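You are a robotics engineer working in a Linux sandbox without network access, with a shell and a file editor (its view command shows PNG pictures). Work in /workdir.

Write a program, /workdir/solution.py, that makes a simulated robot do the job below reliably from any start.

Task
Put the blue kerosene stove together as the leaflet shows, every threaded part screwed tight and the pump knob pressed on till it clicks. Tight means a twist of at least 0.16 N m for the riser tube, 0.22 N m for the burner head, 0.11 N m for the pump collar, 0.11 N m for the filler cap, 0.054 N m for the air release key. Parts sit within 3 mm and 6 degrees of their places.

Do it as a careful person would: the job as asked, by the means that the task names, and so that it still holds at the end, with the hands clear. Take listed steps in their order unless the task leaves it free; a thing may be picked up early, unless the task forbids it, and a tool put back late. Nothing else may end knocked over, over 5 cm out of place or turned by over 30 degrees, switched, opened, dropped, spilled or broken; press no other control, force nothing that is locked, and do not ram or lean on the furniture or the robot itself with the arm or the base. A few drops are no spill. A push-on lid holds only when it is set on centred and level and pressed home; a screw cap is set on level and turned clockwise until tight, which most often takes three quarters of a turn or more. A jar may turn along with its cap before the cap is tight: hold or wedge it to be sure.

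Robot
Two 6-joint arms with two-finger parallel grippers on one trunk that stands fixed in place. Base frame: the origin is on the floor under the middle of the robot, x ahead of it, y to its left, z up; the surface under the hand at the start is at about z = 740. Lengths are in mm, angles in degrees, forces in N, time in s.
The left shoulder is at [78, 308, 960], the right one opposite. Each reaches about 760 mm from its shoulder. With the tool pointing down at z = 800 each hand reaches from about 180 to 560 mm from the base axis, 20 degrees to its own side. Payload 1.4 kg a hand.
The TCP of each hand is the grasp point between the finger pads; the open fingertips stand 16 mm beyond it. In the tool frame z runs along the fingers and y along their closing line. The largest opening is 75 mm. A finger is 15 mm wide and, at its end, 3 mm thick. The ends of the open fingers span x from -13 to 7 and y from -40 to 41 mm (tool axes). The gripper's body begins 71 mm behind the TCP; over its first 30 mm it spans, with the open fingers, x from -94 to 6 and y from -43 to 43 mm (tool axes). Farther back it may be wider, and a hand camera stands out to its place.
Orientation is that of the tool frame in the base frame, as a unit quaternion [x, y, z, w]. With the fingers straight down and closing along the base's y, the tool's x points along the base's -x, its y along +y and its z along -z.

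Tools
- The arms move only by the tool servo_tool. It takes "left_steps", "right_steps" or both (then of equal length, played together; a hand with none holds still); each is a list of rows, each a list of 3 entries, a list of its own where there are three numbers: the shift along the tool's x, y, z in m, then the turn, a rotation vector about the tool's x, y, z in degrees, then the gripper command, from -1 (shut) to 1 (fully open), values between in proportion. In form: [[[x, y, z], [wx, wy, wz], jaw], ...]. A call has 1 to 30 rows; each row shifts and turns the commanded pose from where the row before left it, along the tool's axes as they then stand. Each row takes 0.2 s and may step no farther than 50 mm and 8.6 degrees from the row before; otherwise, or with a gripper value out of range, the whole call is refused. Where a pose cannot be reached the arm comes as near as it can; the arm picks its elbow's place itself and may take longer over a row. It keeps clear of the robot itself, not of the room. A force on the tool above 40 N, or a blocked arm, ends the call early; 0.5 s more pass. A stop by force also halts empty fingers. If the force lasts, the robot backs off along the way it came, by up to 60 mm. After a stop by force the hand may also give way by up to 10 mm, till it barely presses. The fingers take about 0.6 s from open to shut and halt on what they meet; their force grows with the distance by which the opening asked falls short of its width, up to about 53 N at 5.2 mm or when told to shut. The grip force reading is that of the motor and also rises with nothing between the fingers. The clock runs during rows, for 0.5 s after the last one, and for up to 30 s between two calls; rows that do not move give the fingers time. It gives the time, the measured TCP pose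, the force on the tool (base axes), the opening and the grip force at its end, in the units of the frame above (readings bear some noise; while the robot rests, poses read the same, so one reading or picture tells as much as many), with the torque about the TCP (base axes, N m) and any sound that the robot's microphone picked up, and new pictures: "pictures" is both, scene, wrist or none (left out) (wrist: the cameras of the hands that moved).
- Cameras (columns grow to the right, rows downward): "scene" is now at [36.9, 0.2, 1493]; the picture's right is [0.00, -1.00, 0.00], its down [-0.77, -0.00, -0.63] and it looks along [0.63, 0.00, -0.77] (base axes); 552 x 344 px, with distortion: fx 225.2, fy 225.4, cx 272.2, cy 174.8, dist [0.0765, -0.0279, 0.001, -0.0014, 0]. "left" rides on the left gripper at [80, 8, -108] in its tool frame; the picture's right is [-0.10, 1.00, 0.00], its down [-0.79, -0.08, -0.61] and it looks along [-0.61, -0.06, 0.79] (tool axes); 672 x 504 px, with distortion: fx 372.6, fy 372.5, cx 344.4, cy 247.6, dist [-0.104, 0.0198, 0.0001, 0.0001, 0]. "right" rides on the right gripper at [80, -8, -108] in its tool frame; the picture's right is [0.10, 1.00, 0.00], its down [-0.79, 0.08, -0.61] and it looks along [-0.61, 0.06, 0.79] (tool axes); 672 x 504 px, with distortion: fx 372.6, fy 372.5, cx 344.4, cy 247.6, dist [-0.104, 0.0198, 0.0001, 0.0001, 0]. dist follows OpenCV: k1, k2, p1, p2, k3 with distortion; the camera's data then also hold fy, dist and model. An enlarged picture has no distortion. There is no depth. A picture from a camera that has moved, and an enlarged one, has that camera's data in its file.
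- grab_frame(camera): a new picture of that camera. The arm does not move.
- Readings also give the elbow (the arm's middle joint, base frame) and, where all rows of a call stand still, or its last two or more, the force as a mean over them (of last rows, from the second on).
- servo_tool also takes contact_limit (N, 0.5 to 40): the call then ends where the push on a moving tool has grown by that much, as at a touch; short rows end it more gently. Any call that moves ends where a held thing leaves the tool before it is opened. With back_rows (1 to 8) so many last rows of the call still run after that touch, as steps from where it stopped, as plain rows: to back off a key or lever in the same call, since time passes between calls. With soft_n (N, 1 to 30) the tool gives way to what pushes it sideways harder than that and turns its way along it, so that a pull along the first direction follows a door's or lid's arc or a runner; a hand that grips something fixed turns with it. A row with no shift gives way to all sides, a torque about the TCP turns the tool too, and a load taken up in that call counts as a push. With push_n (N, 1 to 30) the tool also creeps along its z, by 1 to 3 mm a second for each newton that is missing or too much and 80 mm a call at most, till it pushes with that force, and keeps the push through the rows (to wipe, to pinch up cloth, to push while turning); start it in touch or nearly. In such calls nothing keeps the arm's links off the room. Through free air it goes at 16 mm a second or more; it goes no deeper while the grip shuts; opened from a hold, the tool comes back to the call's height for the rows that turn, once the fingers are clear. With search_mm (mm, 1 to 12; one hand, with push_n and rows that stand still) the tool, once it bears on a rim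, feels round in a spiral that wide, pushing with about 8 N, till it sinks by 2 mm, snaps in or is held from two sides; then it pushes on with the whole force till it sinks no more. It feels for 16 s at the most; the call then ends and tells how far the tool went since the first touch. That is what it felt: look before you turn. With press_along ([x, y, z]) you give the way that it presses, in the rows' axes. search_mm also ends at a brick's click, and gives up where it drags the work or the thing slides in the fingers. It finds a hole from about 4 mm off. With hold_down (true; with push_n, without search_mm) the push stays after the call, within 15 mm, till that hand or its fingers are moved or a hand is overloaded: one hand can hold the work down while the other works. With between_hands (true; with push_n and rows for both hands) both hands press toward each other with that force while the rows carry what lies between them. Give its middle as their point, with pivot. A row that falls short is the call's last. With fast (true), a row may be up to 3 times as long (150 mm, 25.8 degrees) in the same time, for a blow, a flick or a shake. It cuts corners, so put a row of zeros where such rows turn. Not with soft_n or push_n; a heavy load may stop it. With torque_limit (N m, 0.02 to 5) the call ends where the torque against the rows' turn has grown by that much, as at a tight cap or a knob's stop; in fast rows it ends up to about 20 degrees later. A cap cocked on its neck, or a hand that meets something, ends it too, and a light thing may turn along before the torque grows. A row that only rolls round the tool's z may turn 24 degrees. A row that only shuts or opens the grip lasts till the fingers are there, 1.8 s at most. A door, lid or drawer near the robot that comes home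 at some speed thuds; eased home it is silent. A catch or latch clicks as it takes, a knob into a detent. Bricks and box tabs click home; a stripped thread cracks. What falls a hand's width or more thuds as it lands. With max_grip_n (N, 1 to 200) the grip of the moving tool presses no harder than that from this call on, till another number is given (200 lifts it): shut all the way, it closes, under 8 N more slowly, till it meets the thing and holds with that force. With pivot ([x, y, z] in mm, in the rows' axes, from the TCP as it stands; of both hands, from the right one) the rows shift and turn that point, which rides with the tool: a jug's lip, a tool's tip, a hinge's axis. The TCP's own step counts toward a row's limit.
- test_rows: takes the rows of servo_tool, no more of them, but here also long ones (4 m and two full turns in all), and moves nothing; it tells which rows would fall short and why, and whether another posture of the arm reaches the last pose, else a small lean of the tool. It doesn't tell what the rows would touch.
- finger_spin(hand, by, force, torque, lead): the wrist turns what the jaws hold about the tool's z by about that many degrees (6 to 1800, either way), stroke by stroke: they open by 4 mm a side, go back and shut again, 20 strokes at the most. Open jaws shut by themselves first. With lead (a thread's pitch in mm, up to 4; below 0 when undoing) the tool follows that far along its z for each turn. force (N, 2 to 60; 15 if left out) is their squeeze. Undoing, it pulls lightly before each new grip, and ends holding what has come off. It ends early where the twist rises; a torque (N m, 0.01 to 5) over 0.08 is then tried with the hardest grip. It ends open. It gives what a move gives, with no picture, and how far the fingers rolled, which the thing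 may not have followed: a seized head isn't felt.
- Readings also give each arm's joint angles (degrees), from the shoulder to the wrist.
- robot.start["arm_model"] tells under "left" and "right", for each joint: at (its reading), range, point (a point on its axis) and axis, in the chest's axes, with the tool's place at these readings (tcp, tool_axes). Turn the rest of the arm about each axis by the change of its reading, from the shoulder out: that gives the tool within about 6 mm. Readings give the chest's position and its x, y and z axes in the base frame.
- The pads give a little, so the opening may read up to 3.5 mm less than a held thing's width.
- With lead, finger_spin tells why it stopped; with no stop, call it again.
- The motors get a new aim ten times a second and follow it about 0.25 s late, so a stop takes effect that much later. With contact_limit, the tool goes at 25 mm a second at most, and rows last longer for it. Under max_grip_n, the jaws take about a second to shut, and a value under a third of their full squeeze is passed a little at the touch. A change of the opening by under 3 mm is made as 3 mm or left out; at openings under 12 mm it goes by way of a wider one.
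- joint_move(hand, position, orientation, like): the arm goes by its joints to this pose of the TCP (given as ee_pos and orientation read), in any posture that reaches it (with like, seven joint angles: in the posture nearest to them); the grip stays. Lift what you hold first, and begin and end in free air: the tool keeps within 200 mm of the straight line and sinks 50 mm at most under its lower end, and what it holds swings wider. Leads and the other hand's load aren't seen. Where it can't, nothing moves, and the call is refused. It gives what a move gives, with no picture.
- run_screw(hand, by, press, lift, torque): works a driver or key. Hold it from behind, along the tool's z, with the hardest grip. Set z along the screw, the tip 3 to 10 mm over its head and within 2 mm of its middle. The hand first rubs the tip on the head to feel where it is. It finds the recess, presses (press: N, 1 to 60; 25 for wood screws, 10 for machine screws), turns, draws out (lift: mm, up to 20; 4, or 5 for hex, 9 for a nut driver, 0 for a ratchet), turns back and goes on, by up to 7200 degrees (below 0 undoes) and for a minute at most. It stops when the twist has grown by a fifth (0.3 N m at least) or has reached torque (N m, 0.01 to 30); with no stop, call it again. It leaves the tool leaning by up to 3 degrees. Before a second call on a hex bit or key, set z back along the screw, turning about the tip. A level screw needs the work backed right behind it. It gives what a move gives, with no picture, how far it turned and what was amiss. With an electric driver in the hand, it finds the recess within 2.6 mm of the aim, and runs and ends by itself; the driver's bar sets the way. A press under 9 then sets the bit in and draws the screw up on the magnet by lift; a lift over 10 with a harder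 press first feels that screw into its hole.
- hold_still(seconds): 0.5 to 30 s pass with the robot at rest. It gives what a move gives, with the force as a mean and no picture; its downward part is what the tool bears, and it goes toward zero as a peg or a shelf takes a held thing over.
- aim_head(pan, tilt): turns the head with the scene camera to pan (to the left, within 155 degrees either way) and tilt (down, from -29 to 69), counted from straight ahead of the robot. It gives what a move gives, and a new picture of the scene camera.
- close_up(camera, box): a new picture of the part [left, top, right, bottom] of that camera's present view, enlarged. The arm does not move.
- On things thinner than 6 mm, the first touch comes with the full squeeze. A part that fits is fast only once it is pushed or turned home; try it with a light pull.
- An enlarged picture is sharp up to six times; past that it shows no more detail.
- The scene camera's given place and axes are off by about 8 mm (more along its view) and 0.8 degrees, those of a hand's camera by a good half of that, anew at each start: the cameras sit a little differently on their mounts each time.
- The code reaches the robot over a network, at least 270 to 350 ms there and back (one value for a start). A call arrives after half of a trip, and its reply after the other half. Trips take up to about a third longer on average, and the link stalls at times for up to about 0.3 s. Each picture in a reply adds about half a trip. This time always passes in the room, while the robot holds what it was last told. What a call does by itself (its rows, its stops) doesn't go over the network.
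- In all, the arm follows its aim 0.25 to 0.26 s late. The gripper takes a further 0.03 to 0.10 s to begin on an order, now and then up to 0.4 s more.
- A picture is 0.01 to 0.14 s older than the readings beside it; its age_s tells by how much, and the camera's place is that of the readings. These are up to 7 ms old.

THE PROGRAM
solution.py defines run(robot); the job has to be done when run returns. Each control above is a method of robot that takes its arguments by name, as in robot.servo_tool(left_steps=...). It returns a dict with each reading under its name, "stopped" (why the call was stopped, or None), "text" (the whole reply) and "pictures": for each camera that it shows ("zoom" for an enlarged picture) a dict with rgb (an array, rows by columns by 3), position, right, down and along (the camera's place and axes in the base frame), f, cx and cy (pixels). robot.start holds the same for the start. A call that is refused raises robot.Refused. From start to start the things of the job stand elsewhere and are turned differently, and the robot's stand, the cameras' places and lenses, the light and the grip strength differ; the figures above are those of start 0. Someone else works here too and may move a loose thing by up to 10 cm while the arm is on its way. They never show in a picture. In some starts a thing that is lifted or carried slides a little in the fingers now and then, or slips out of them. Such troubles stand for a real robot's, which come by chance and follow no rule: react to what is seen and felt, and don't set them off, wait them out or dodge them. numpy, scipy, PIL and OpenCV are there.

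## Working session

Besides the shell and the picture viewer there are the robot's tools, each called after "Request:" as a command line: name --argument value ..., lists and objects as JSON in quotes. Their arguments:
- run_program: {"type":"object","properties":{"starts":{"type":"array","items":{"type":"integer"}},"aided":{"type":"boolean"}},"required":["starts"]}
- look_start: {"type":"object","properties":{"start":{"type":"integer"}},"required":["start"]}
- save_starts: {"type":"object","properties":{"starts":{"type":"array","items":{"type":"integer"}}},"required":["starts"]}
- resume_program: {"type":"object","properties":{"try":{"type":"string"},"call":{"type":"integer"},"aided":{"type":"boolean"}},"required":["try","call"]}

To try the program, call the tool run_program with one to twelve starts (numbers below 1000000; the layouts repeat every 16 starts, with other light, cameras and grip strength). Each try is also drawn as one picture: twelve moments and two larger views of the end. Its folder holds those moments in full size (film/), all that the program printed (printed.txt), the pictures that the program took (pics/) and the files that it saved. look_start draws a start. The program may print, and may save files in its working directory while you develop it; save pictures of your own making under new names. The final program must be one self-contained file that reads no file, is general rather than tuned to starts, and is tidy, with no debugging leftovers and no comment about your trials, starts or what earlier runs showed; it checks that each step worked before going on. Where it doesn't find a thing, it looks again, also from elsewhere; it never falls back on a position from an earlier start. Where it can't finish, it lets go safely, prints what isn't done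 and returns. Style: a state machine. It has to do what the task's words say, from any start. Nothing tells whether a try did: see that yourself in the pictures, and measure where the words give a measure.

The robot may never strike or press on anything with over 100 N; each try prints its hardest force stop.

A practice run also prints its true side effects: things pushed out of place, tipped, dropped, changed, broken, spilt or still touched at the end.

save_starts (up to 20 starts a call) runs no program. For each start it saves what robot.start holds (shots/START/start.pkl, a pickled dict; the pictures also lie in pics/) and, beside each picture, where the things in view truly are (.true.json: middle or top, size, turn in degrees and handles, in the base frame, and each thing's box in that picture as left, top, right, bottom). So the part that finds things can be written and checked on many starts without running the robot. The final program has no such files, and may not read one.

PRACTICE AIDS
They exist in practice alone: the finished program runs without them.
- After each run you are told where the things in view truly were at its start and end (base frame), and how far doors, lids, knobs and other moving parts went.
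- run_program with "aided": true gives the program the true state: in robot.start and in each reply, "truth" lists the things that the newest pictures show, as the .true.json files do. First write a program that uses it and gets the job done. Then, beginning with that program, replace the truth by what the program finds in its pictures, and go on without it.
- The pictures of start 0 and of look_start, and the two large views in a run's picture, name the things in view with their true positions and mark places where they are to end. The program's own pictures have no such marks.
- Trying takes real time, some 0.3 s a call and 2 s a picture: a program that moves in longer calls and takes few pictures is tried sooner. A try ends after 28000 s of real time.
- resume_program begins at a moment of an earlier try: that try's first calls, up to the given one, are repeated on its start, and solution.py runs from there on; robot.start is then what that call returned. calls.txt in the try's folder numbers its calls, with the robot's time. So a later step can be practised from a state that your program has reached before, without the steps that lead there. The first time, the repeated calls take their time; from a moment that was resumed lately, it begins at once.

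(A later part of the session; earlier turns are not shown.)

```bash
cd /workdir; cat src/e_arm.py src/j_skills.py
```

```text
from d_chain import *

SIDES = {'left': 1, 'right': -1}
STIFFNESS = vec(80, 80, 80, 10, 10, 10) * 1000 * math.pi / 180
USUAL_FRICTION = vec(0.4, 1.5, 1.3, 1.1, 1.05, 0.8)
TRAILING = vec(0, 0, 0, 0.4, 0.4, 0.4)
SHOULDER_ONLY, WRIST_ONLY = vec(0, 1, 0, 0, 0, 0), vec(0, 0, 0, 1, 1, 0)


def read_pose(reply, side):
    return pose(reply[side + '_ee_pos'], Rotation.from_quat(reply[side + '_orientation']).as_matrix())


class Drive:
    """Moves the joints of one arm along given paths, leading each joint by the friction that it has shown."""

    def __init__(self, robot, side):
        self.robot, self.side, self.sign = robot, side, SIDES[side]
        model = robot.start['arm_model'][side]
        self.base = vec(*model['point'][0][:2], model['point'][1][2]) + robot.start['chest position']
        self.joints, self.sounds = None, ''
        self.play = np.zeros(6)
        self.read(robot.start)
        self.halt()
        self.sag, self.friction = vec(0, 0, -0.5, 0.3, 0, 0), USUAL_FRICTION.copy()
        self.jaw, self.adrift = 75.0, False

    def read(self, reply):
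        self.reply = reply
        self.sounds += reply.get('heard') or ''
        angles = np.array(reply[self.side + '_joint angles'])[[0, 1, 3, 4, 5, 6]] - vec(0, 0, 0, 0, 90, 0)
        angles *= vec(-self.sign, 1, 1, 1, self.sign, -self.sign)
        tool = tool_at(self.base, angles)
        shifts, axes = joint_twists(self.base, angles, tool[:3, 3])
        slopes = np.vstack([np.radians(shifts.T) * 0.5, axes.T * 0.8, np.eye(6)])
        gap = twist_between(tool, read_pose(reply, self.side)) * vec(0.5, 0.5, 0.5, 0.8, 0.8, 0.8)
        joints = angles + np.linalg.lstsq(slopes, np.r_[gap, np.zeros(6)], rcond=None)[0]
        if self.joints is not None:
            self.play = np.clip(self.play + (joints - self.joints) / 0.15, -1, 1)
        self.joints = joints
        self.width = reply[self.side + '_grip_width']

    def load_for(self, joints, force, point=0 * UP):
        """By how much the motors must lead for a point of the tool to give this force (N)."""
        return joint_twists(self.base, joints, apply(tool_at(self.base, joints), point))[0] @ force / STIFFNESS

    def force_for(self, shift):
        """The force that would move the free tool by shift."""
        shifts, _ = joint_twists(self.base, self.joints, tool_at(self.base, self.joints)[:3, 3])
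        return np.linalg.solve(np.radians(shifts.T / STIFFNESS) @ shifts, shift)

    def orders(self, path, start=None):
        """Motor orders that take the joints along path; each joint is led by its friction, the way it has to go."""
        at = before = self.joints if start is None else start
        orders = []
        for index, joints in enumerate(path):
            moving = abs(joints - at) > 0.04
            self.way = np.where(moving, np.sign(joints - at), self.way)
            pace = (joints - before) * TRAILING * (index < len(path) - 1)
            orders.append(joints + self.sag + self.way * self.friction + pace)
            at, before = np.where(moving, joints, at), joints
        return orders

    def rows(self, orders, jaw=None, counts=None, fast=False):
        rows = []
        self.jaw = self.jaw if jaw is None else jaw
        orders = np.clip(orders, LOWEST - 3.5, HIGHEST + 3.5)
        for order, count in zip(orders, self.row_counts(orders, fast) if counts is None else counts):
            for part in np.linspace(self.order, order, count + 1)[1:]:
                aim = tool_at(self.base, part)
                step = twist_between(np.eye(4), inverse(self.aim) @ aim)
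                rows.append([(step[:3] / 1000).tolist(), step[3:].tolist(), float(np.clip(self.jaw / 37.5 - 1, -1, 1))])
                self.aim = aim
            self.order = order
        return rows

    def row_counts(self, orders, fast=False):
        aims = [self.aim] + [tool_at(self.base, order) for order in orders]
        steps = [twist_between(*pair) / (3 if fast else 1) for pair in zip(aims, aims[1:])]
        return [int(max(norm(step[:3]) / 45, norm(step[3:]) / 8)) + 1 for step in steps]

    def send(self, rows, **options):
        return play_rows({self: rows}, **options)

    def jump(self, joints):
        """Go to joints by the robot's own planning, which also sets the commanded pose anew."""
        tool = tool_at(self.base, joints)
        self.read(self.robot.joint_move(hand=self.side, position=tool[:3, 3].tolist(),
                                        orientation=Rotation.from_matrix(tool[:3, :3]).as_quat().tolist(),
                                        like=list(self.reply[self.side + '_joint angles'])))
        self.order, self.aim, self.way, self.adrift = joints, tool, np.zeros(6), False

    def anchor(self):
        """Get the commanded pose in hand again, after the robot has changed it by itself."""
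        try:
            self.jump(np.clip(self.joints + self.sag, LOWEST - 3.5, HIGHEST + 3.5))
        except self.robot.Refused as refusal:
            DEV.say('anchor refused', str(refusal)[:150])  # dev
            self.adrift = True

    def halt(self):
        self.order, self.aim, self.way = self.joints, tool_at(self.base, self.joints), np.zeros(6)

    def follow(self, path, jaw=None, fast=False):
        """Go along a path through free air, and learn from where the joints come to rest."""
        start = self.joints
        before = ([start] + path)[-2]
        easing = [0.25 * before + 0.75 * path[-1]] if abs(path[-1] - before).max() > 1.5 else []
        orders = self.orders(path[:-1] + easing + path[-1:])
        if self.send(self.rows(orders + orders[-1:] * (3 if fast else 1), jaw, fast=fast), fast=fast):
            miss = np.clip(path[-1] - self.joints, -1.5, 1.5) * (abs(self.joints - start) > 0.5)
            self.sag += 0.4 * miss
            self.friction = np.clip(self.friction + 0.3 * miss * self.way, 0.4 * USUAL_FRICTION, 1.6 * USUAL_FRICTION)

    def press(self, path, force):
        """Go along a path on which the tool may meet something, and end pressing down with force."""
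        orders = self.orders(path + path[-1:])
        shares = ramp(np.arange(len(orders)), len(orders) - 3, len(orders) - 1)
        load = self.load_for(path[-1], -force * UP)
        self.send(self.rows([order + share * load for order, share in zip(orders, shares)]))

    def bear(self, path, force, point):
        """Go along a path while a point of the tool bears on something with force."""
        orders = [order + self.load_for(joints, force, point) for order, joints in zip(self.orders(path), path)]
        self.send(self.rows(orders))

    def point_wrist(self, joints):
        """Move the shoulder, then bring the wrist up to its angles from below; the other joints rest."""
        rest = self.joints + self.sag
        move = (joints - self.joints) * SHOULDER_ONLY
        ahead, lead = (joints - self.joints) * WRIST_ONLY, self.friction * WRIST_ONLY
        lifted = rest + move + np.sign(move) * self.friction
        back = np.minimum(ahead, 0) - 0.5 * WRIST_ONLY - lead
        orders = [lifted + self.way * lead] * bool(move.any())
        orders += [lifted + wrist for wrist in (back, back, ahead + lead - 0.3 * WRIST_ONLY, ahead + lead, ahead + lead)]
        self.send(self.rows(orders + [rest + move + ahead + 0.4 * lead]))
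        self.sag += 0.8 * np.clip(joints - self.joints, -0.6, 0.6) * WRIST_ONLY
        self.way = 0.4 * WRIST_ONLY

    def land(self, joints, force, point):
        """Lower the shoulder alone to its angle, and on till a point of the tool bears on something with force."""
        start = self.order + (self.joints + self.sag + 0.8 * self.friction - self.order) * SHOULDER_ONLY
        end = self.order + (joints + self.sag + self.friction - self.order) * SHOULDER_ONLY
        load = self.load_for(joints, -force * UP, point)
        self.send(self.rows([start, (start + end) / 2, end, end + 0.4 * load]))
        self.way[1] = 1
        for _ in range(4):
            before = self.joints[1]
            self.send(self.rows([self.order + 0.6 * load * SHOULDER_ONLY] * 2))
            DEV.say('  land', (self.joints[1] - before) / (0.6 * load[1]), (self.joints - joints)[1])  # dev
            if self.joints[1] - before < 0.25 * load[1] and self.joints[1] > joints[1] - 0.35:
                break

    def urge(self, rest, forces, point):
        """From the motor orders rest, push a point of the tool sideways with each of the forces in turn."""
        loads = [self.load_for(self.joints, force, point) for force in forces]
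        self.send(self.rows([rest + load + np.tanh(load / 0.3) * self.friction * WRIST_ONLY for load in loads]))

    def creep(self, joints):
        """Make up for the little by which the joints have missed."""
        miss, lead = joints - self.joints, self.order - self.joints - self.sag
        onward = np.sign(miss) * lead > 0.6 * self.friction
        order = np.where(onward, self.order + miss, joints + self.sag + 0.9 * np.sign(miss) * self.friction)
        order = np.where(abs(miss) > 0.1, order, self.order)
        self.way = np.where(abs(miss) > 0.1, np.sign(miss), self.way)
        self.send(self.rows([order, order]))


def play_rows(rows_of, **options):
    """Play the rows of one arm or of both together; False if a stop has ended them."""
    robot, count = next(iter(rows_of)).robot, max(len(rows) for rows in rows_of.values())
    for first in range(0, count, 30):
        reply = robot.servo_tool(**{arm.side + '_steps': rows[first:first + 30] for arm, rows in rows_of.items()},
                                 **options)
        cut_short = reply['stopped'] or next((key for key in reply if 'out of reach' in key), None)
        for arm in rows_of:
            arm.read(reply)
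            if cut_short:
                arm.halt()
            if cut_short or arm.adrift and first + 30 >= count:
                arm.anchor()
        if cut_short:
            return False
    return True
from i_plans import *


# ---------------------------------------------------------------------------
# Taking, putting down and hauling
# ---------------------------------------------------------------------------

def sight_rack(bench, view):
    return bench.sight(bench.rack, [view], 6) or bench.find_rack([view]) and bench.sight(bench.rack, [view])


def sight_before_grasp(grasp):
    """Go before the part and look at it; False if it is so unlike what was thought that the grasp must be chosen anew."""
    hand, part, planned = grasp.hand, grasp.thing, grasp.tool
    bench, kind = hand.bench, part.kind
    hand.travel(grasp.before(grasp.back), grasp.jaw)
    view = hand.look()
    if part.carrier is bench.rack:
        found = sight_rack(bench, view)
    else:
        bench.tell_apart(view, part)
        found = part in bench.refresh(view, part)
        if found and part.kind.period and part.kind.upright in (RING, KEY, PLUNGER):
            part.set(aligned(view, part, bench.bodies([part])))
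        found = bench.sight(part, [view], least=0.5 if found else 0.85)
    if not found:
        if part.carrier is None:
            part.lose()
        raise Trouble(f'the {part.kind.name} is not where it was')
    change = twist_between(planned, grasp.tool)
    DEV.say('before', hand.side, part.kind.name, grasp.pitch, hand.joints[5], change)  # dev
    return part.kind is kind and norm(change[:3]) < 20 and norm(change[3:]) < 15 and hand.reaches(grasp.tool, -2)


def has_hold(hand, width):
    return max(width - 4.5, 2) < hand.width < width + 2.5


def check_hold(hand, width):
    if not has_hold(hand, width):
        raise Trouble(f'the fingers stand at {hand.width} mm instead of {width}')


def raise_grip(hand, grasp):
    """Grip a little higher; fingertips that reach down to the ring's plate hold it less firmly than its lug alone."""
    higher = apply(hand.frame, PINCH) + 2.5 * UP
    hand.let_go(grasp.jaw)
    hand.point_wrist(hand.fine_joints(PINCH, higher))
    hand.shut()
    DEV.say('raised', hand.width, apply(hand.frame, PINCH) - higher)  # dev


def take(grasp, error=np.eye(4), lift=True):
    """Close in on a part and grip it; error carries the grasp from where it is believed to where it is tried."""
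    hand, part, goal = grasp.hand, grasp.thing, error @ grasp.tool
    rise = grasp.lifted[:3, 3] - grasp.tool[:3, 3]
    hand.follow(hand.line(goal @ pose((14 - grasp.back) * UP), 8))
    sunk = TABLE - apply(goal, hand.outline(grasp.jaw)[:, :3])[:, 2].min()
    hand.place_at(shifted(goal, (sunk + 4.5) * (sunk > -2) * UP), PINCH, 2.0, 10)
    if sunk > -2:
        hand.press(hand.line(shifted(goal, max(sunk - 0.5, 0) * UP), 2.5), 0)
    hand.shut()
    DEV.say('shut', hand.width, hand.miss(goal, PINCH), DEV.truth(part.kind.name, apply(inverse(hand.bench.tank.frame), part.place)[:2]))  # dev
    for _ in range(2):
        if part.kind is RING and hand.width > grasp.width + 1:
            raise_grip(hand, grasp)
    if not has_hold(hand, grasp.width):
        part.misses.append(goal)
        part.doubt()
        raise Trouble(f'the fingers have missed the {part.kind.name}')
    slip = twist_between(pose(PINCH), inverse(hand.frame) @ goal @ pose(PINCH)) * vec(1, 0, 1, 0, 1, 0)
    part.kind, part.local, part.carrier, part.fallen = part.kind.upright, nudged(grasp.grip, slip, PINCH), hand, False
    if lift:
        hand.go(shifted(hand.frame, rise), step=12)
        check_hold(hand, grasp.width)
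        DEV.hook('taken', grasp)  # dev


def withdraw(hand, distance=50.0):
    """Back away from what stands between the open fingers."""
    ways = (shifted(hand.frame, distance * UP), hand.frame @ pose(-distance * UP))
    hand.go(next((tool for tool in ways if hand.reaches(tool)), ways[-1]), step=14)


def lower_onto(hand, frame):
    """Bring the held part to this pose on the table, and press it down lightly."""
    above, near, below = (shifted(frame, height * UP) @ inverse(hand.held.local) for height in (35, 8, -2))
    hand.travel(above)
    hand.press(hand.line(near, 12) + hand.line(below, 4, start=near), 1.0)
    DEV.say('lowered', hand.held.place - frame[:3, 3])  # dev
    if hand.held.place[2] > frame[2, 3] + 45:
        raise Trouble(f'the {hand.held.kind.name} does not get down to the table')


def put_down(grasp, frame):
    hand, part = grasp.hand, grasp.thing
    lower_onto(hand, frame)
    part.lay(part.frame)
    hand.let_go(grasp.width + 20)
    withdraw(hand, grasp.back - 5)
    DEV.say('put', part.kind.name, round(lean_of(frame)), part.place, DEV.truth(part.kind.name, apply(inverse(hand.bench.tank.frame), part.place)[:2]))  # dev


def set_aside(grasp):
    """Put a held part down wherever there is room; it is to be looked at again."""
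    for spot in free_spots(grasp.hand, grasp.thing)[:60:3]:
        for goal in landings(grasp, spot, grasp.rest)[:1]:
            put_down(grasp, goal)
            grasp.thing.fallen = True
            return
    raise Trouble(f'there is no room for the {grasp.thing.kind.name}')


def stand_up(grasp, frame, grips):
    """Stand a long part on the table, and swing the hand up over it while the fingers hold it only loosely."""
    hand, part = grasp.hand, grasp.thing
    lower_onto(hand, frame)
    hand.shut(max_grip_n=4)
    hand.bear([hand.joints_for(frame @ inverse(grip)) for grip in grips], -1.5 * UP, PINCH)
    hand.shut(max_grip_n=200)
    check_hold(hand, grasp.width)
    part.local = shifted(grips[-1], (inverse(hand.frame) @ frame - grips[-1])[2, 3] * UP)
    grasp.grip, grasp.rest = part.local, np.eye(4)
    DEV.say('stood', twist_between(grips[-1], inverse(hand.frame) @ frame), DEV.truth(part.kind.name, apply(inverse(hand.bench.tank.frame), part.place)[:2]))  # dev
    hand.go(shifted(hand.frame, 25 * UP), step=12)


def rake(hand, stroke):
    hand.travel(stroke[0], 0)
    hand.go(stroke[1], step=6)
    hand.follow(hand.line(stroke[-1], 6, start=stroke[1]))
    hand.go(shifted(hand.frame, 40 * UP), 30)


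def play_together(orders_of, jaw=None):
    counts = np.max([hand.row_counts(orders) for hand, orders in orders_of.items()], 0)
    return play_rows({hand: hand.rows(orders, jaw, counts) for hand, orders in orders_of.items()})


def grip_tank(bench, haul):
    list(haul.grips)[1].park()
    for hand, local in haul.grips.items():
        hand.travel(bench.tank.frame @ local @ pose(-45 * UP), 45)
        tank = hand.locate_tank([hand.look()])
        if norm(bench.tank.place - haul.at(0)[:3, 3]) > 15:
            raise Trouble('the tank is not where it was')
        hand.place_at(tank @ local, PINCH, 2.5, 12)
    play_together({hand: [hand.order] * 2 for hand in haul.grips}, 0)
    DEV.say('tank grips', [hand.width for hand in haul.grips])  # dev
    for hand, width in haul.widths.items():
        check_hold(hand, width)


def drag_tank(bench, haul):
    """Slide the tank along its way with both hands, each pulling as hard as it must to keep up.

    The right hand, high up on the drum, lifts as it pulls, so that the tank does not tip.
    """
    grips = {hand: inverse(haul.at(0)) @ hand.frame for hand in haul.grips}
    forces = {hand: vec(0, 0, 1 if hand.sign > 0 else 5) for hand in grips}

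    def tool(hand, part):
        return shifted(haul.tool(hand, grips[hand], part), 2 * UP)
    done = 0.0
    for step in range(24):
        misses = {hand: hand.miss(tool(hand, done), PINCH) for hand in grips}
        worst = max(norm(miss) for miss in misses.values())
        if min(hand.width for hand in grips) < 8 or done == 1 and (worst < 8 or step > 16):
            break
        ahead = min(1, done + np.clip(60 - 2 * worst, 0, min(48, 12 + 12 * step)) / haul.length)
        orders = {}
        for hand, force in forces.items():
            force += 0.7 * hand.force_for(misses[hand])
            force[:2] *= min(1, (8 if hand.sign > 0 else 12) / (norm(force[:2]) + 1e-9))
            force[2] = np.clip(force[2], -2 if hand.sign > 0 else 0.8 * norm(force[:2]), 14)
            path = [hand.joints_for(tool(hand, part)) for part in np.linspace(done, ahead, 5)[1:]]
            orders[hand] = [joints + hand.sag + hand.load_for(joints, force) for joints in path]
        going = play_together(orders)
        DEV.say('drag', float(ahead), list(forces.values()), list(misses.values()), DEV.truth('tank'))  # dev
        if not going:
            break
        done = ahead
    play_together({hand: np.linspace(hand.order, hand.joints_for(shifted(hand.frame, -2 * UP)) + hand.sag, 5)[1:]
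                   for hand in grips})
    held = [hand.frame @ inverse(haul.tool(hand, grip, done)) @ haul.at(done) for hand, grip in grips.items() if hand.width > 8]
    bench.tank.loosen(10, 4, held[0] if held else None)


def release_tank(left, right):
    play_together({hand: [hand.joints + hand.sag] * 3 for hand in (left, right)}, 50)
    withdraw(left, 60)
    left.park()
    withdraw(right, 60)
```

```bash
cd /workdir; cat src/g_bench.py src/c_search.py src/f_belief.py
```

```text
from f_belief import *


# ---------------------------------------------------------------------------
# The things on the table
# ---------------------------------------------------------------------------

FIRM_KINDS = (RISER, CUP, HEAD, FILLER_CAP, COLLAR)
HEAD_AIMS = ((0, 56), (-25, 50), (25, 50), (0, 66), (0, 42))
TRUNK = np.array([(0, y, 1500, 148) for y in (-50, 0, 50)], float)
TILES = [vec(x, y, TABLE + 20) for y in (-290, 340) for x in (380, 650)]


class Trouble(Exception):
    """A step did not work out."""


def zoomed(robot, camera, lens, at, magnify):
    half = vec(lens.width, lens.height) / magnify / 2
    middle = np.clip(lens.project(at), half, vec(lens.width, lens.height) - half)
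    box = [int(round(edge)) for edge in np.r_[middle - half, middle + half]]
    return View(robot.close_up(camera=camera, box=box)['pictures']['zoom'])


def table_sides(view):
    """How far the table's top reaches to the right and to the left, by its colour."""
    across = np.arange(-640, 641, 8)
    points = [[(x, y, TABLE) for x in range(380, 760, 12)] for y in across]
    bare = sample(view.likeness[WOOD], view.project(points)).mean(1) > 0.25
    return max(across[~bare & (across < -450)], default=-640), min(across[~bare & (across > 450)], default=640)


class Tank(Thing):
    """The tank's place (x, y, yaw) is among the unknowns of the belief."""

    def __init__(self, belief, frame):
        super().__init__(TANK, frame)
        self.belief = belief
        self.loosen(15, 4, frame)

    def loosen(self, shift, turning, frame=None):
        frame = self.frame if frame is None else frame
        self.unknowns = self.belief.add([*frame[:2, 3], yaw_of(frame)], [shift, shift, turning])

    @property
    def frame(self):
        return standing(self.belief.values[self.unknowns])


class Bench:
    """The things on the table, as far as they are known."""

    def __init__(self, robot):
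        self.robot, self.belief = robot, Belief()
        self.tank = self.rack = None
        self.parts = [Thing(kind, np.eye(4), known=False) for kind in LOOSE_KINDS]
        self.scene_error, self.sides = np.zeros(3), None

    @property
    def things(self):
        return [thing for thing in (self.tank, self.rack, *self.parts) if thing and thing.known]

    @property
    def loose(self):
        return [part for part in self.parts if part.known and part.carrier is None]

    @property
    def missing(self):
        return [part for part in self.parts if not part.known]

    def load_of(self, carrier):
        return [part for part in self.parts if part.carrier is carrier]

    def posts(self, without=()):
        return np.vstack([TRUNK] + [thing.posts for thing in self.things if thing not in without])

    def bodies(self, without=()):
        return [(thing.kind.shapes, thing.frame) for thing in self.things if thing not in without]

    def overview(self, aim):
        view = View(self.robot.aim_head(pan=aim[0], tilt=aim[1])['pictures']['scene'])
        view.frame = shifted(view.told, -self.scene_error)
        DEV.view(view, self)  # dev
        return view

    def tile(self, wide, middle, across=720):
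        magnify = wide.width * norm(middle - wide.eye) / (wide.focal[0] * across)
        view = zoomed(self.robot, 'scene', wide, middle, min(magnify, 6))
        view.frame = shifted(view.told, -self.scene_error)
        DEV.view(view, self)  # dev
        return view

    def find_tank(self, wide):
        for match in Search(wide, []).candidates([TANK])[:1]:
            view = self.tile(wide, match.middle, 520)
            fit = fit_body([view], TANK.shapes, match.frame, [10, 10, 0.1, 0.01, 0.01, 4], 18, TABLE)
            if match.quality > 0.3 and fit.support > 0.45:
                self.tank = Tank(self.belief, fit.frame)
        return bool(self.tank)

    def find_rack(self, views):
        """Look for the rack with what stands in it."""
        rack, load = self.rack, self.load_of(self.rack) if self.rack else []
        kind = loaded_rack([part.local for part in load if part.kind is LEG] if rack else RACK_LEGS)
        searches = [Search(view, view.gripper + self.bodies([rack, *load, *self.loose])) for view in views]
        matches = ranked(match for search in searches for match in search.candidates([kind], rack and rack.place, 220))
        if not matches or matches[0].quality < GOOD_MATCH:
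            return False
        if not rack:
            self.rack = Thing(RACK, matches[0].frame)
            self.parts += [Thing(LEG, local, self.rack) for local in RACK_LEGS] + [Thing(PLUNGER, RACK_PLUNGER, self.rack)]
        self.rack.set(matches[0].frame)
        return True

    def survey(self, aim, parts):
        """Search the whole table for these parts with the head's camera, and for the tank and the rack if need be."""
        wide = self.overview(aim)
        self.sides = self.sides or table_sides(wide)
        if self.tank or self.find_tank(wide):
            views = [self.tile(wide, middle) for middle in TILES]
            if not self.rack:
                self.find_rack(views)
            self.discover(views, parts)

    def discover(self, views, parts):
        """Search views from one place for these parts, wherever they may be."""
        searches = [Search(view, view.gripper + self.bodies(self.loose), any(part.fallen for part in parts)) for view in views]
        self.adopt([(part, distinct(match for search in searches for match in search.candidates(part.ways)))
                    for part in parts], views[0].eye)

    def adopt(self, offers, eye):
        """Give the parts the best of the matches on offer; returns those that have got one."""
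        others = [(part.middle, part.kind.radius) for part in self.loose if part not in dict(offers)]
        chosen = share_out(offers, eye, others)[1]
        DEV.say('adopt', [(p.kind.name[-6:], m[0].kind.angle if m else 0, round(float(m[0].quality), 2) if m else 0, round(norm(chosen[p].place - p.place)) if p in chosen else None) for p, m in offers])  # dev
        for part, match in chosen.items():
            part.set(match.frame, match.kind)
        return list(chosen)

    def realign(self, before):
        """Carry the head camera's findings along with the tank, which it had seen at before."""
        error = before[:3, 3] - self.tank.place
        self.scene_error += error
        for thing in (self.rack, *self.loose):
            thing.set(shifted(thing.frame, -error))

    def refresh(self, view, wanted=None):
        """Bring the places of the loose parts in a hand's view up to date; returns those that it shows."""
        on_tank = bool(wanted) and (wanted.fallen or wanted.place[2] > TABLE + 1)
        search, offers = Search(view, view.gripper + self.bodies(self.loose), on_tank), []
        for part in self.loose:
            shows = search.shows(part) and norm(part.place - view.eye) < 480
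            if shows or part is wanted:
                matches = [search.closest(part.kind, part.place, 22, yaw_of(part.frame))]
                if matches[0].quality < 0.75:
                    matches += [Match(match.kind, match.frame, match.quality - 0.05)
                                for match in search.candidates(part.ways, part.place)]
                offers.append((part, distinct(matches)))
        return self.adopt(offers, view.eye)

    def tell_apart(self, view, part):
        """The filler cap and the pump collar look alike from afar; swap the two if this is the other one."""
        twin = next((other for other in self.load_of(None) if {other.kind, part.kind} == {FILLER_CAP, COLLAR}), None)
        if twin:
            search = Search(view, view.gripper + self.bodies(self.loose), part.place[2] > TABLE + 1)
            collar, cap = (search.closest(kind, part.place, 8).quality for kind in (COLLAR, FILLER_CAP))
            DEV.say('twins', part.kind.name, collar, cap)  # dev
            if max(collar, cap) > GOOD_MATCH and (collar < cap - 0.2 if part.kind is COLLAR else collar > cap - 0.03):
                part.kind, twin.kind = twin.kind, part.kind

    def recognise(self, view, part):
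        """Tell from close by in which way a part that has fallen rests."""
        search, others = Search(view, view.gripper + self.bodies(self.loose), True), self.bodies([part])
        matches = [search.closest(way, part.place, 0.6 * way.reach) for way in part.ways]
        if part.kind.upright is PLUNGER:
            matches[-1].set(aligned(view, matches[-1], others))
        else:
            matches += [search.closest(match.kind, match.place, 6, yaw_of(match.frame) + 180)
                        for match in matches if match.kind.period == 360]
        fits = {match: fit_body([view], match.kind.shapes, match.frame, [3, 3, 1, 2, 2, 5], 3, TABLE, others)
                for match in matches if match.quality > ranked(matches)[0].quality - 0.25}
        best = max(fits, key=lambda match: match.quality + 0.0012 * fits[match].evidence + 0.01 * (not match.kind.angle))
        DEV.say('recognise', part.kind.name, best.kind.angle, [(m.kind.angle, round(yaw_of(m.frame)), m.quality, f.clarity, round(f.evidence)) for m, f in fits.items()], DEV.truth(part.kind.name, apply(inverse(self.tank.frame), part.place)[:2]))  # dev
        part.set(standing([*best.place[:2], yaw_of(fits[best].frame)], part.place[2]), best.kind)

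    def sight(self, thing, views, shift=4.0, turning=5.0, least=0.5):
        """Fit a thing that stands still in views from one place, and learn from it about the arm."""
        view, middle, floor = views[0], pose(thing.kind.middle), thing.place[2]
        frozen, camera = view.frame, view.place
        load = [part for part in self.load_of(thing) if part.kind in ((LEG,) if thing is self.rack else FIRM_KINDS)]
        shapes = thing.kind.shapes + [Moved(shape, part.local) for part in load for shape in part.kind.shapes]
        unknowns = thing.unknowns if thing is self.tank else self.belief.add(
            [*thing.place[:2], yaw_of(thing.frame)], [50, 50, 20 if thing.kind.period else 0.01])

        def predict(values):
            return frozen @ inverse(camera(values)) @ standing(values[unknowns], floor) @ middle
        index = np.r_[view.unknowns, unknowns]
        guess = predict(self.belief.values)
        if thing is self.tank:
            doubt = self.belief.doubt(predict, index)
            reach = max(2.5 * math.sqrt(np.trace(doubt[:3, :3])), 5)
        else:
            doubt = self.belief.doubt(predict, view.unknowns)
            doubt += np.diag(vec(shift, shift, 0, 0, 0, turning * bool(thing.kind.period)) ** 2)
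            reach = 1.5 * shift
        others = self.bodies([thing, *load])
        fit = fit_body(views, shapes, guess @ inverse(middle), 4 * doubt, reach, TABLE, others, guess[:3, 3])
        if fit.support < 0.8 and thing in (self.tank, self.rack):
            bolder = fit_body(views, shapes, guess @ inverse(middle), 36 * doubt, 3 * reach, TABLE, others, guess[:3, 3])
            fit = bolder if bolder.support > fit.support + 0.1 else fit
        DEV.say('sight', thing.kind.name, round(reach, 1), twist_between(guess, fit.frame @ middle), round(fit.support, 2), fit.count)  # dev
        if fit.support > least:
            self.belief.observe(predict, index, fit.frame @ middle, fit.information)
            if thing is not self.tank:
                thing.set(standing(self.belief.values[unknowns], floor))
            return fit

    def sight_tank(self, views):
        """Fit the tank, searching the first view for it if it is not where it was."""
        fit = self.sight(self.tank, views)
        if not fit:
            matches = Search(views[0], views[0].gripper).candidates([TANK], self.tank.place, 300)
            if matches and matches[0].quality > 0.45:
                self.tank.loosen(10, 4, matches[0].frame)
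                fit = self.sight(self.tank, views)
        return fit
from c_models import *


# ---------------------------------------------------------------------------
# Searching a picture for loose parts
# ---------------------------------------------------------------------------

FLOORS = TABLE + vec(0, 9.4, 104)
GOOD_MATCH = 0.6


class Match(Thing):
    """A place where a picture may show a kind of part."""

    def __init__(self, kind, frame, quality):
        super().__init__(kind, frame)
        self.quality = quality


def ranked(matches):
    return sorted(matches, key=lambda match: -match.quality)


def pixel_grid(middle, count, step):
    line = np.arange(-count, count + 1) * step
    return np.stack(np.meshgrid(line + middle[0], line + middle[1]), -1)


class Search:
    """Looks for the shapes of parts among the colours of a view, leaving out what the bodies in hidden cover.

    A part that has fallen may also lie on the tank.
    """

    def __init__(self, view, hidden, on_tank=False):
        self.view, self.hidden, self.grounds = view, hidden, (WOOD, BLUE) if on_tank else (WOOD,)
        pixels = np.stack(np.meshgrid(np.arange(2, view.width, 4), np.arange(2, view.height, 4)), -1)
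        material = cast(hidden, view.eye, view.rays(pixels), TABLE)[1].reshape(pixels.shape[:2])
        clear = cv2.erode(np.isin(material, self.grounds).astype(np.float32), np.ones((3, 3)))
        self.clear = cv2.resize(clear, (view.width, view.height))
        self.clear[[0, -1]] = self.clear[:, [0, -1]] = 0

    def spots(self, kind):
        """Places on the ground where a patch of the kind's colour shows, and how wide each patch is."""
        view = self.view
        mask = (view.likeness[kind.material] * self.clear > 0.5).astype(np.uint8)
        _, _, boxes, middles = cv2.connectedComponentsWithStats(cv2.morphologyEx(mask, cv2.MORPH_CLOSE, np.ones((3, 3))))
        for box, pixel in zip(boxes[1:], middles[1:]):
            floor = TABLE
            if BLUE in self.grounds and box[4] > 20:
                ray = view.rays(pixel)
                behind = view.eye[2] + cast(self.hidden, view.eye, ray, TABLE)[0][0] * ray[0, 2]
                floor = FLOORS[np.argmin(abs(FLOORS - behind))]
            point = view.on_level(pixel, floor + kind.middle[2])[0]
            scale = norm(point - view.eye) / view.focal[0]
            if box[4] * scale ** 2 > 0.3 * kind.radius ** 2 and max(box[2:4]) * scale < 6 * kind.reach + 120:
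                yield point - UP * kind.middle[2], max(box[2:4]) * scale

    def shows(self, thing):
        """Whether the thing would be in plain sight where it is thought to be."""
        middle, radius = thing.middle, thing.kind.radius
        points = middle + [0.7 * radius * toward(angle) for angle in range(0, 360, 45)]
        steep = unit(self.view.eye - middle)[2] > 0.55 and (middle - self.view.eye) @ self.view.frame[:3, 2] > 40
        return steep and sample(self.clear, self.view.project(points)).mean() > 0.8

    def match(self, kind, frame, span):
        """The best match of the kind within span of frame."""
        view, middle = self.view, apply(frame, kind.middle)
        centre, scale = view.project(middle), view.focal[0] / ((middle - view.eye) @ view.frame[:3, 2])
        step = kind.reach * scale / 22
        inner, outer = pixel_grid(centre, 28, step), pixel_grid(centre, 29 + int(span * scale / step), step)
        drawn = cast([(kind.shapes, frame)], view.eye, view.rays(inner), TABLE - 0.5)[1].reshape(inner.shape[:2])
        body = (drawn > WOOD).astype(np.float32)
        margin = 3 if step > 0.8 else 5
        ring = cv2.dilate(body, np.ones((margin + 4,) * 2)) - cv2.dilate(body, np.ones((margin,) * 2))
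        clear = sample(self.clear, outer)

        def total(mask, material=None):
            image = clear if material is None else sample(view.likeness[material], outer) * clear
            return cv2.matchTemplate(image, mask.astype(np.float32), cv2.TM_CCORR)
        shown = {material: total(drawn == material) for material in set(np.unique(drawn)) & set(view.likeness) - {WOOD}}
        weights = {material: (np.maximum(area, 0) + 1) ** -0.5 for material, area in shown.items()}
        filled = sum(total(drawn == material, material) * weights[material] for material in shown)
        filled = filled / (sum(shown[material] * weights[material] for material in shown) + 0.1)
        around, ground = total(ring) + 1, sum(total(ring, material) for material in self.grounds)
        spilt = (0.6 * total(ring, kind.material) + 0.4 * (around - ground)) / around
        share = total(body) / (body.sum() + 1)
        quality = (filled - spilt) * (0.85 + 0.15 * share) * (share > 0.45)
        best = np.array(np.unravel_index(quality.argmax(), quality.shape))
        found = view.on_level(centre + (best[::-1] - (len(quality) - 1) / 2) * step, middle[2])[0]
        return Match(kind, shifted(frame, found - middle), quality.max())

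    def closest(self, kind, place, span, yaw=None):
        """The best match about a place, near that yaw or at any."""
        step = 5 if kind.reach > 5 * kind.radius else 15
        yaws = np.arange(0, max(kind.period, 1), step) if yaw is None else [yaw]
        best = ranked(self.match(kind, flat_pose(place, yaw) @ pose(-kind.middle * (1, 1, 0)), span) for yaw in yaws)[0]
        for spread in (0.4 * step, 0.2 * step) if kind.period else (0,):
            trials = [best.frame @ flat_pose((0, 0, 0), yaw) for yaw in {-spread, 0, spread}]
            best = ranked(self.match(kind, trial, 0.2 * kind.reach) for trial in trials)[0]
        return best

    def candidates(self, kinds, near=None, within=150.0):
        """Matches of these kinds, the best first."""
        return ranked(self.closest(kind, place, max(width / 2 - kind.radius, 0) + 0.5 * kind.reach)
                      for kind in kinds for place, width in self.spots(kind)
                      if (near is None or norm((place - near)[:2]) < within + width / 2) and 150 < place[0] < 950)


def aligned(view, thing, others):
    """The pose in which the edges of a thing with a wing, lugs or a bright rod show best."""
    kind = thing.kind
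    fitted = fit_body([view], kind.shapes, thing.frame, [5, 5, 2, 1, 1, 5], 6, TABLE, others).frame

    def clarity(frame):
        edges = Edges(view, kind.shapes, frame, view.gripper + others, TABLE, 3, 3)
        return edges.targets(np.zeros(len(edges.pixels)), 2.0)[1].mean() if len(edges.pixels) else 0
    pivot = apply(fitted, kind.shapes[0].middle)
    best = max((nudged(fitted, np.r_[0, 0, 0, yaw * UP], pivot) for yaw in wrap(np.arange(0, kind.period, 3), kind.period)),
               key=clarity)
    DEV.say('align', kind.name, wrap(yaw_of(best) - yaw_of(thing.frame)))  # dev
    return standing([*best[:2, 3], yaw_of(best)], thing.place[2])


def distinct(matches):
    """The best few matches, each at a place of its own."""
    kept = []
    for match in ranked(matches):
        if all(norm(match.middle - other.middle) > 18 for other in kept):
            kept.append(match)
    return kept[:3]


def share_out(offers, eye, taken=()):
    """From offers (part, matches), the best choice of at most one match per part, no two on the same patch."""
    if not offers:
        return 0.0, {}
    (part, matches), rest = offers[0], offers[1:]
    best = share_out(rest, eye, taken)
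    for match in matches:
        middle, radius = match.middle, match.kind.radius
        if match.quality > GOOD_MATCH and all(norm(np.cross(middle - other, unit(middle - eye))) > 0.6 * (radius + size)
                                              for other, size in taken):
            worth, chosen = share_out(rest, eye, (*taken, (middle, radius)))
            if worth + match.quality - 0.3 > best[0]:
                best = worth + match.quality - 0.3, {**chosen, part: match}
    return best
from e_arm import *


# ---------------------------------------------------------------------------
# What is known of the arms' and cameras' errors and of the tank's place
# ---------------------------------------------------------------------------

UNMODELLED = np.diag(vec(0.45, 0.45, 0.45, 0.14, 0.14, 0.14) ** 2)


class Belief:
    """Least-squares estimate of all unknowns from the sightings so far."""

    def __init__(self):
        self.values, self.priors, self.spreads = np.zeros(0), np.zeros(0), np.zeros(0)
        self.covariance = np.zeros((0, 0))
        self.sightings = []

    def add(self, priors, spreads):
        """New unknowns; returns their indices."""
        index = np.arange(len(priors)) + len(self.values)
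        self.values, self.priors = np.r_[self.values, priors], np.r_[self.priors, priors]
        self.spreads = np.r_[self.spreads, spreads]
        self.covariance = block_diag(self.covariance, np.diag(np.square(spreads)))
        return index

    def slopes(self, predict, index):
        here = predict(self.values)
        steps = np.eye(len(self.values))[index] * 1e-3
        return np.array([twist_between(here, predict(self.values + step)) for step in steps]).T / 1e-3

    def doubt(self, predict, index):
        slopes = self.slopes(predict, index)
        return slopes @ self.covariance[np.ix_(index, index)] @ slopes.T + UNMODELLED

    def observe(self, predict, index, seen, information):
        """Take in that the pose predict(values) was seen at seen."""
        weight = np.linalg.inv(np.linalg.inv(information + 1e-6 * np.eye(6)) + UNMODELLED)
        self.sightings.append([predict, index, seen, weight, self.slopes(predict, index)])
        for _ in range(3):
            normal = np.diag(self.spreads ** -2.0)
            pull = normal @ (self.priors - self.values)
            for predict, index, seen, weight, slopes in self.sightings:
                miss = twist_between(predict(self.values), seen)
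                trust = slopes.T @ weight / (1 + miss @ weight @ miss / 40)
                normal[np.ix_(index, index)] += trust @ slopes
                pull[index] += trust @ miss
            self.covariance = np.linalg.inv(normal)
            self.values = self.values + self.covariance @ pull
            for sighting in self.sightings[-8:]:
                sighting[4] = self.slopes(*sighting[:2])
```

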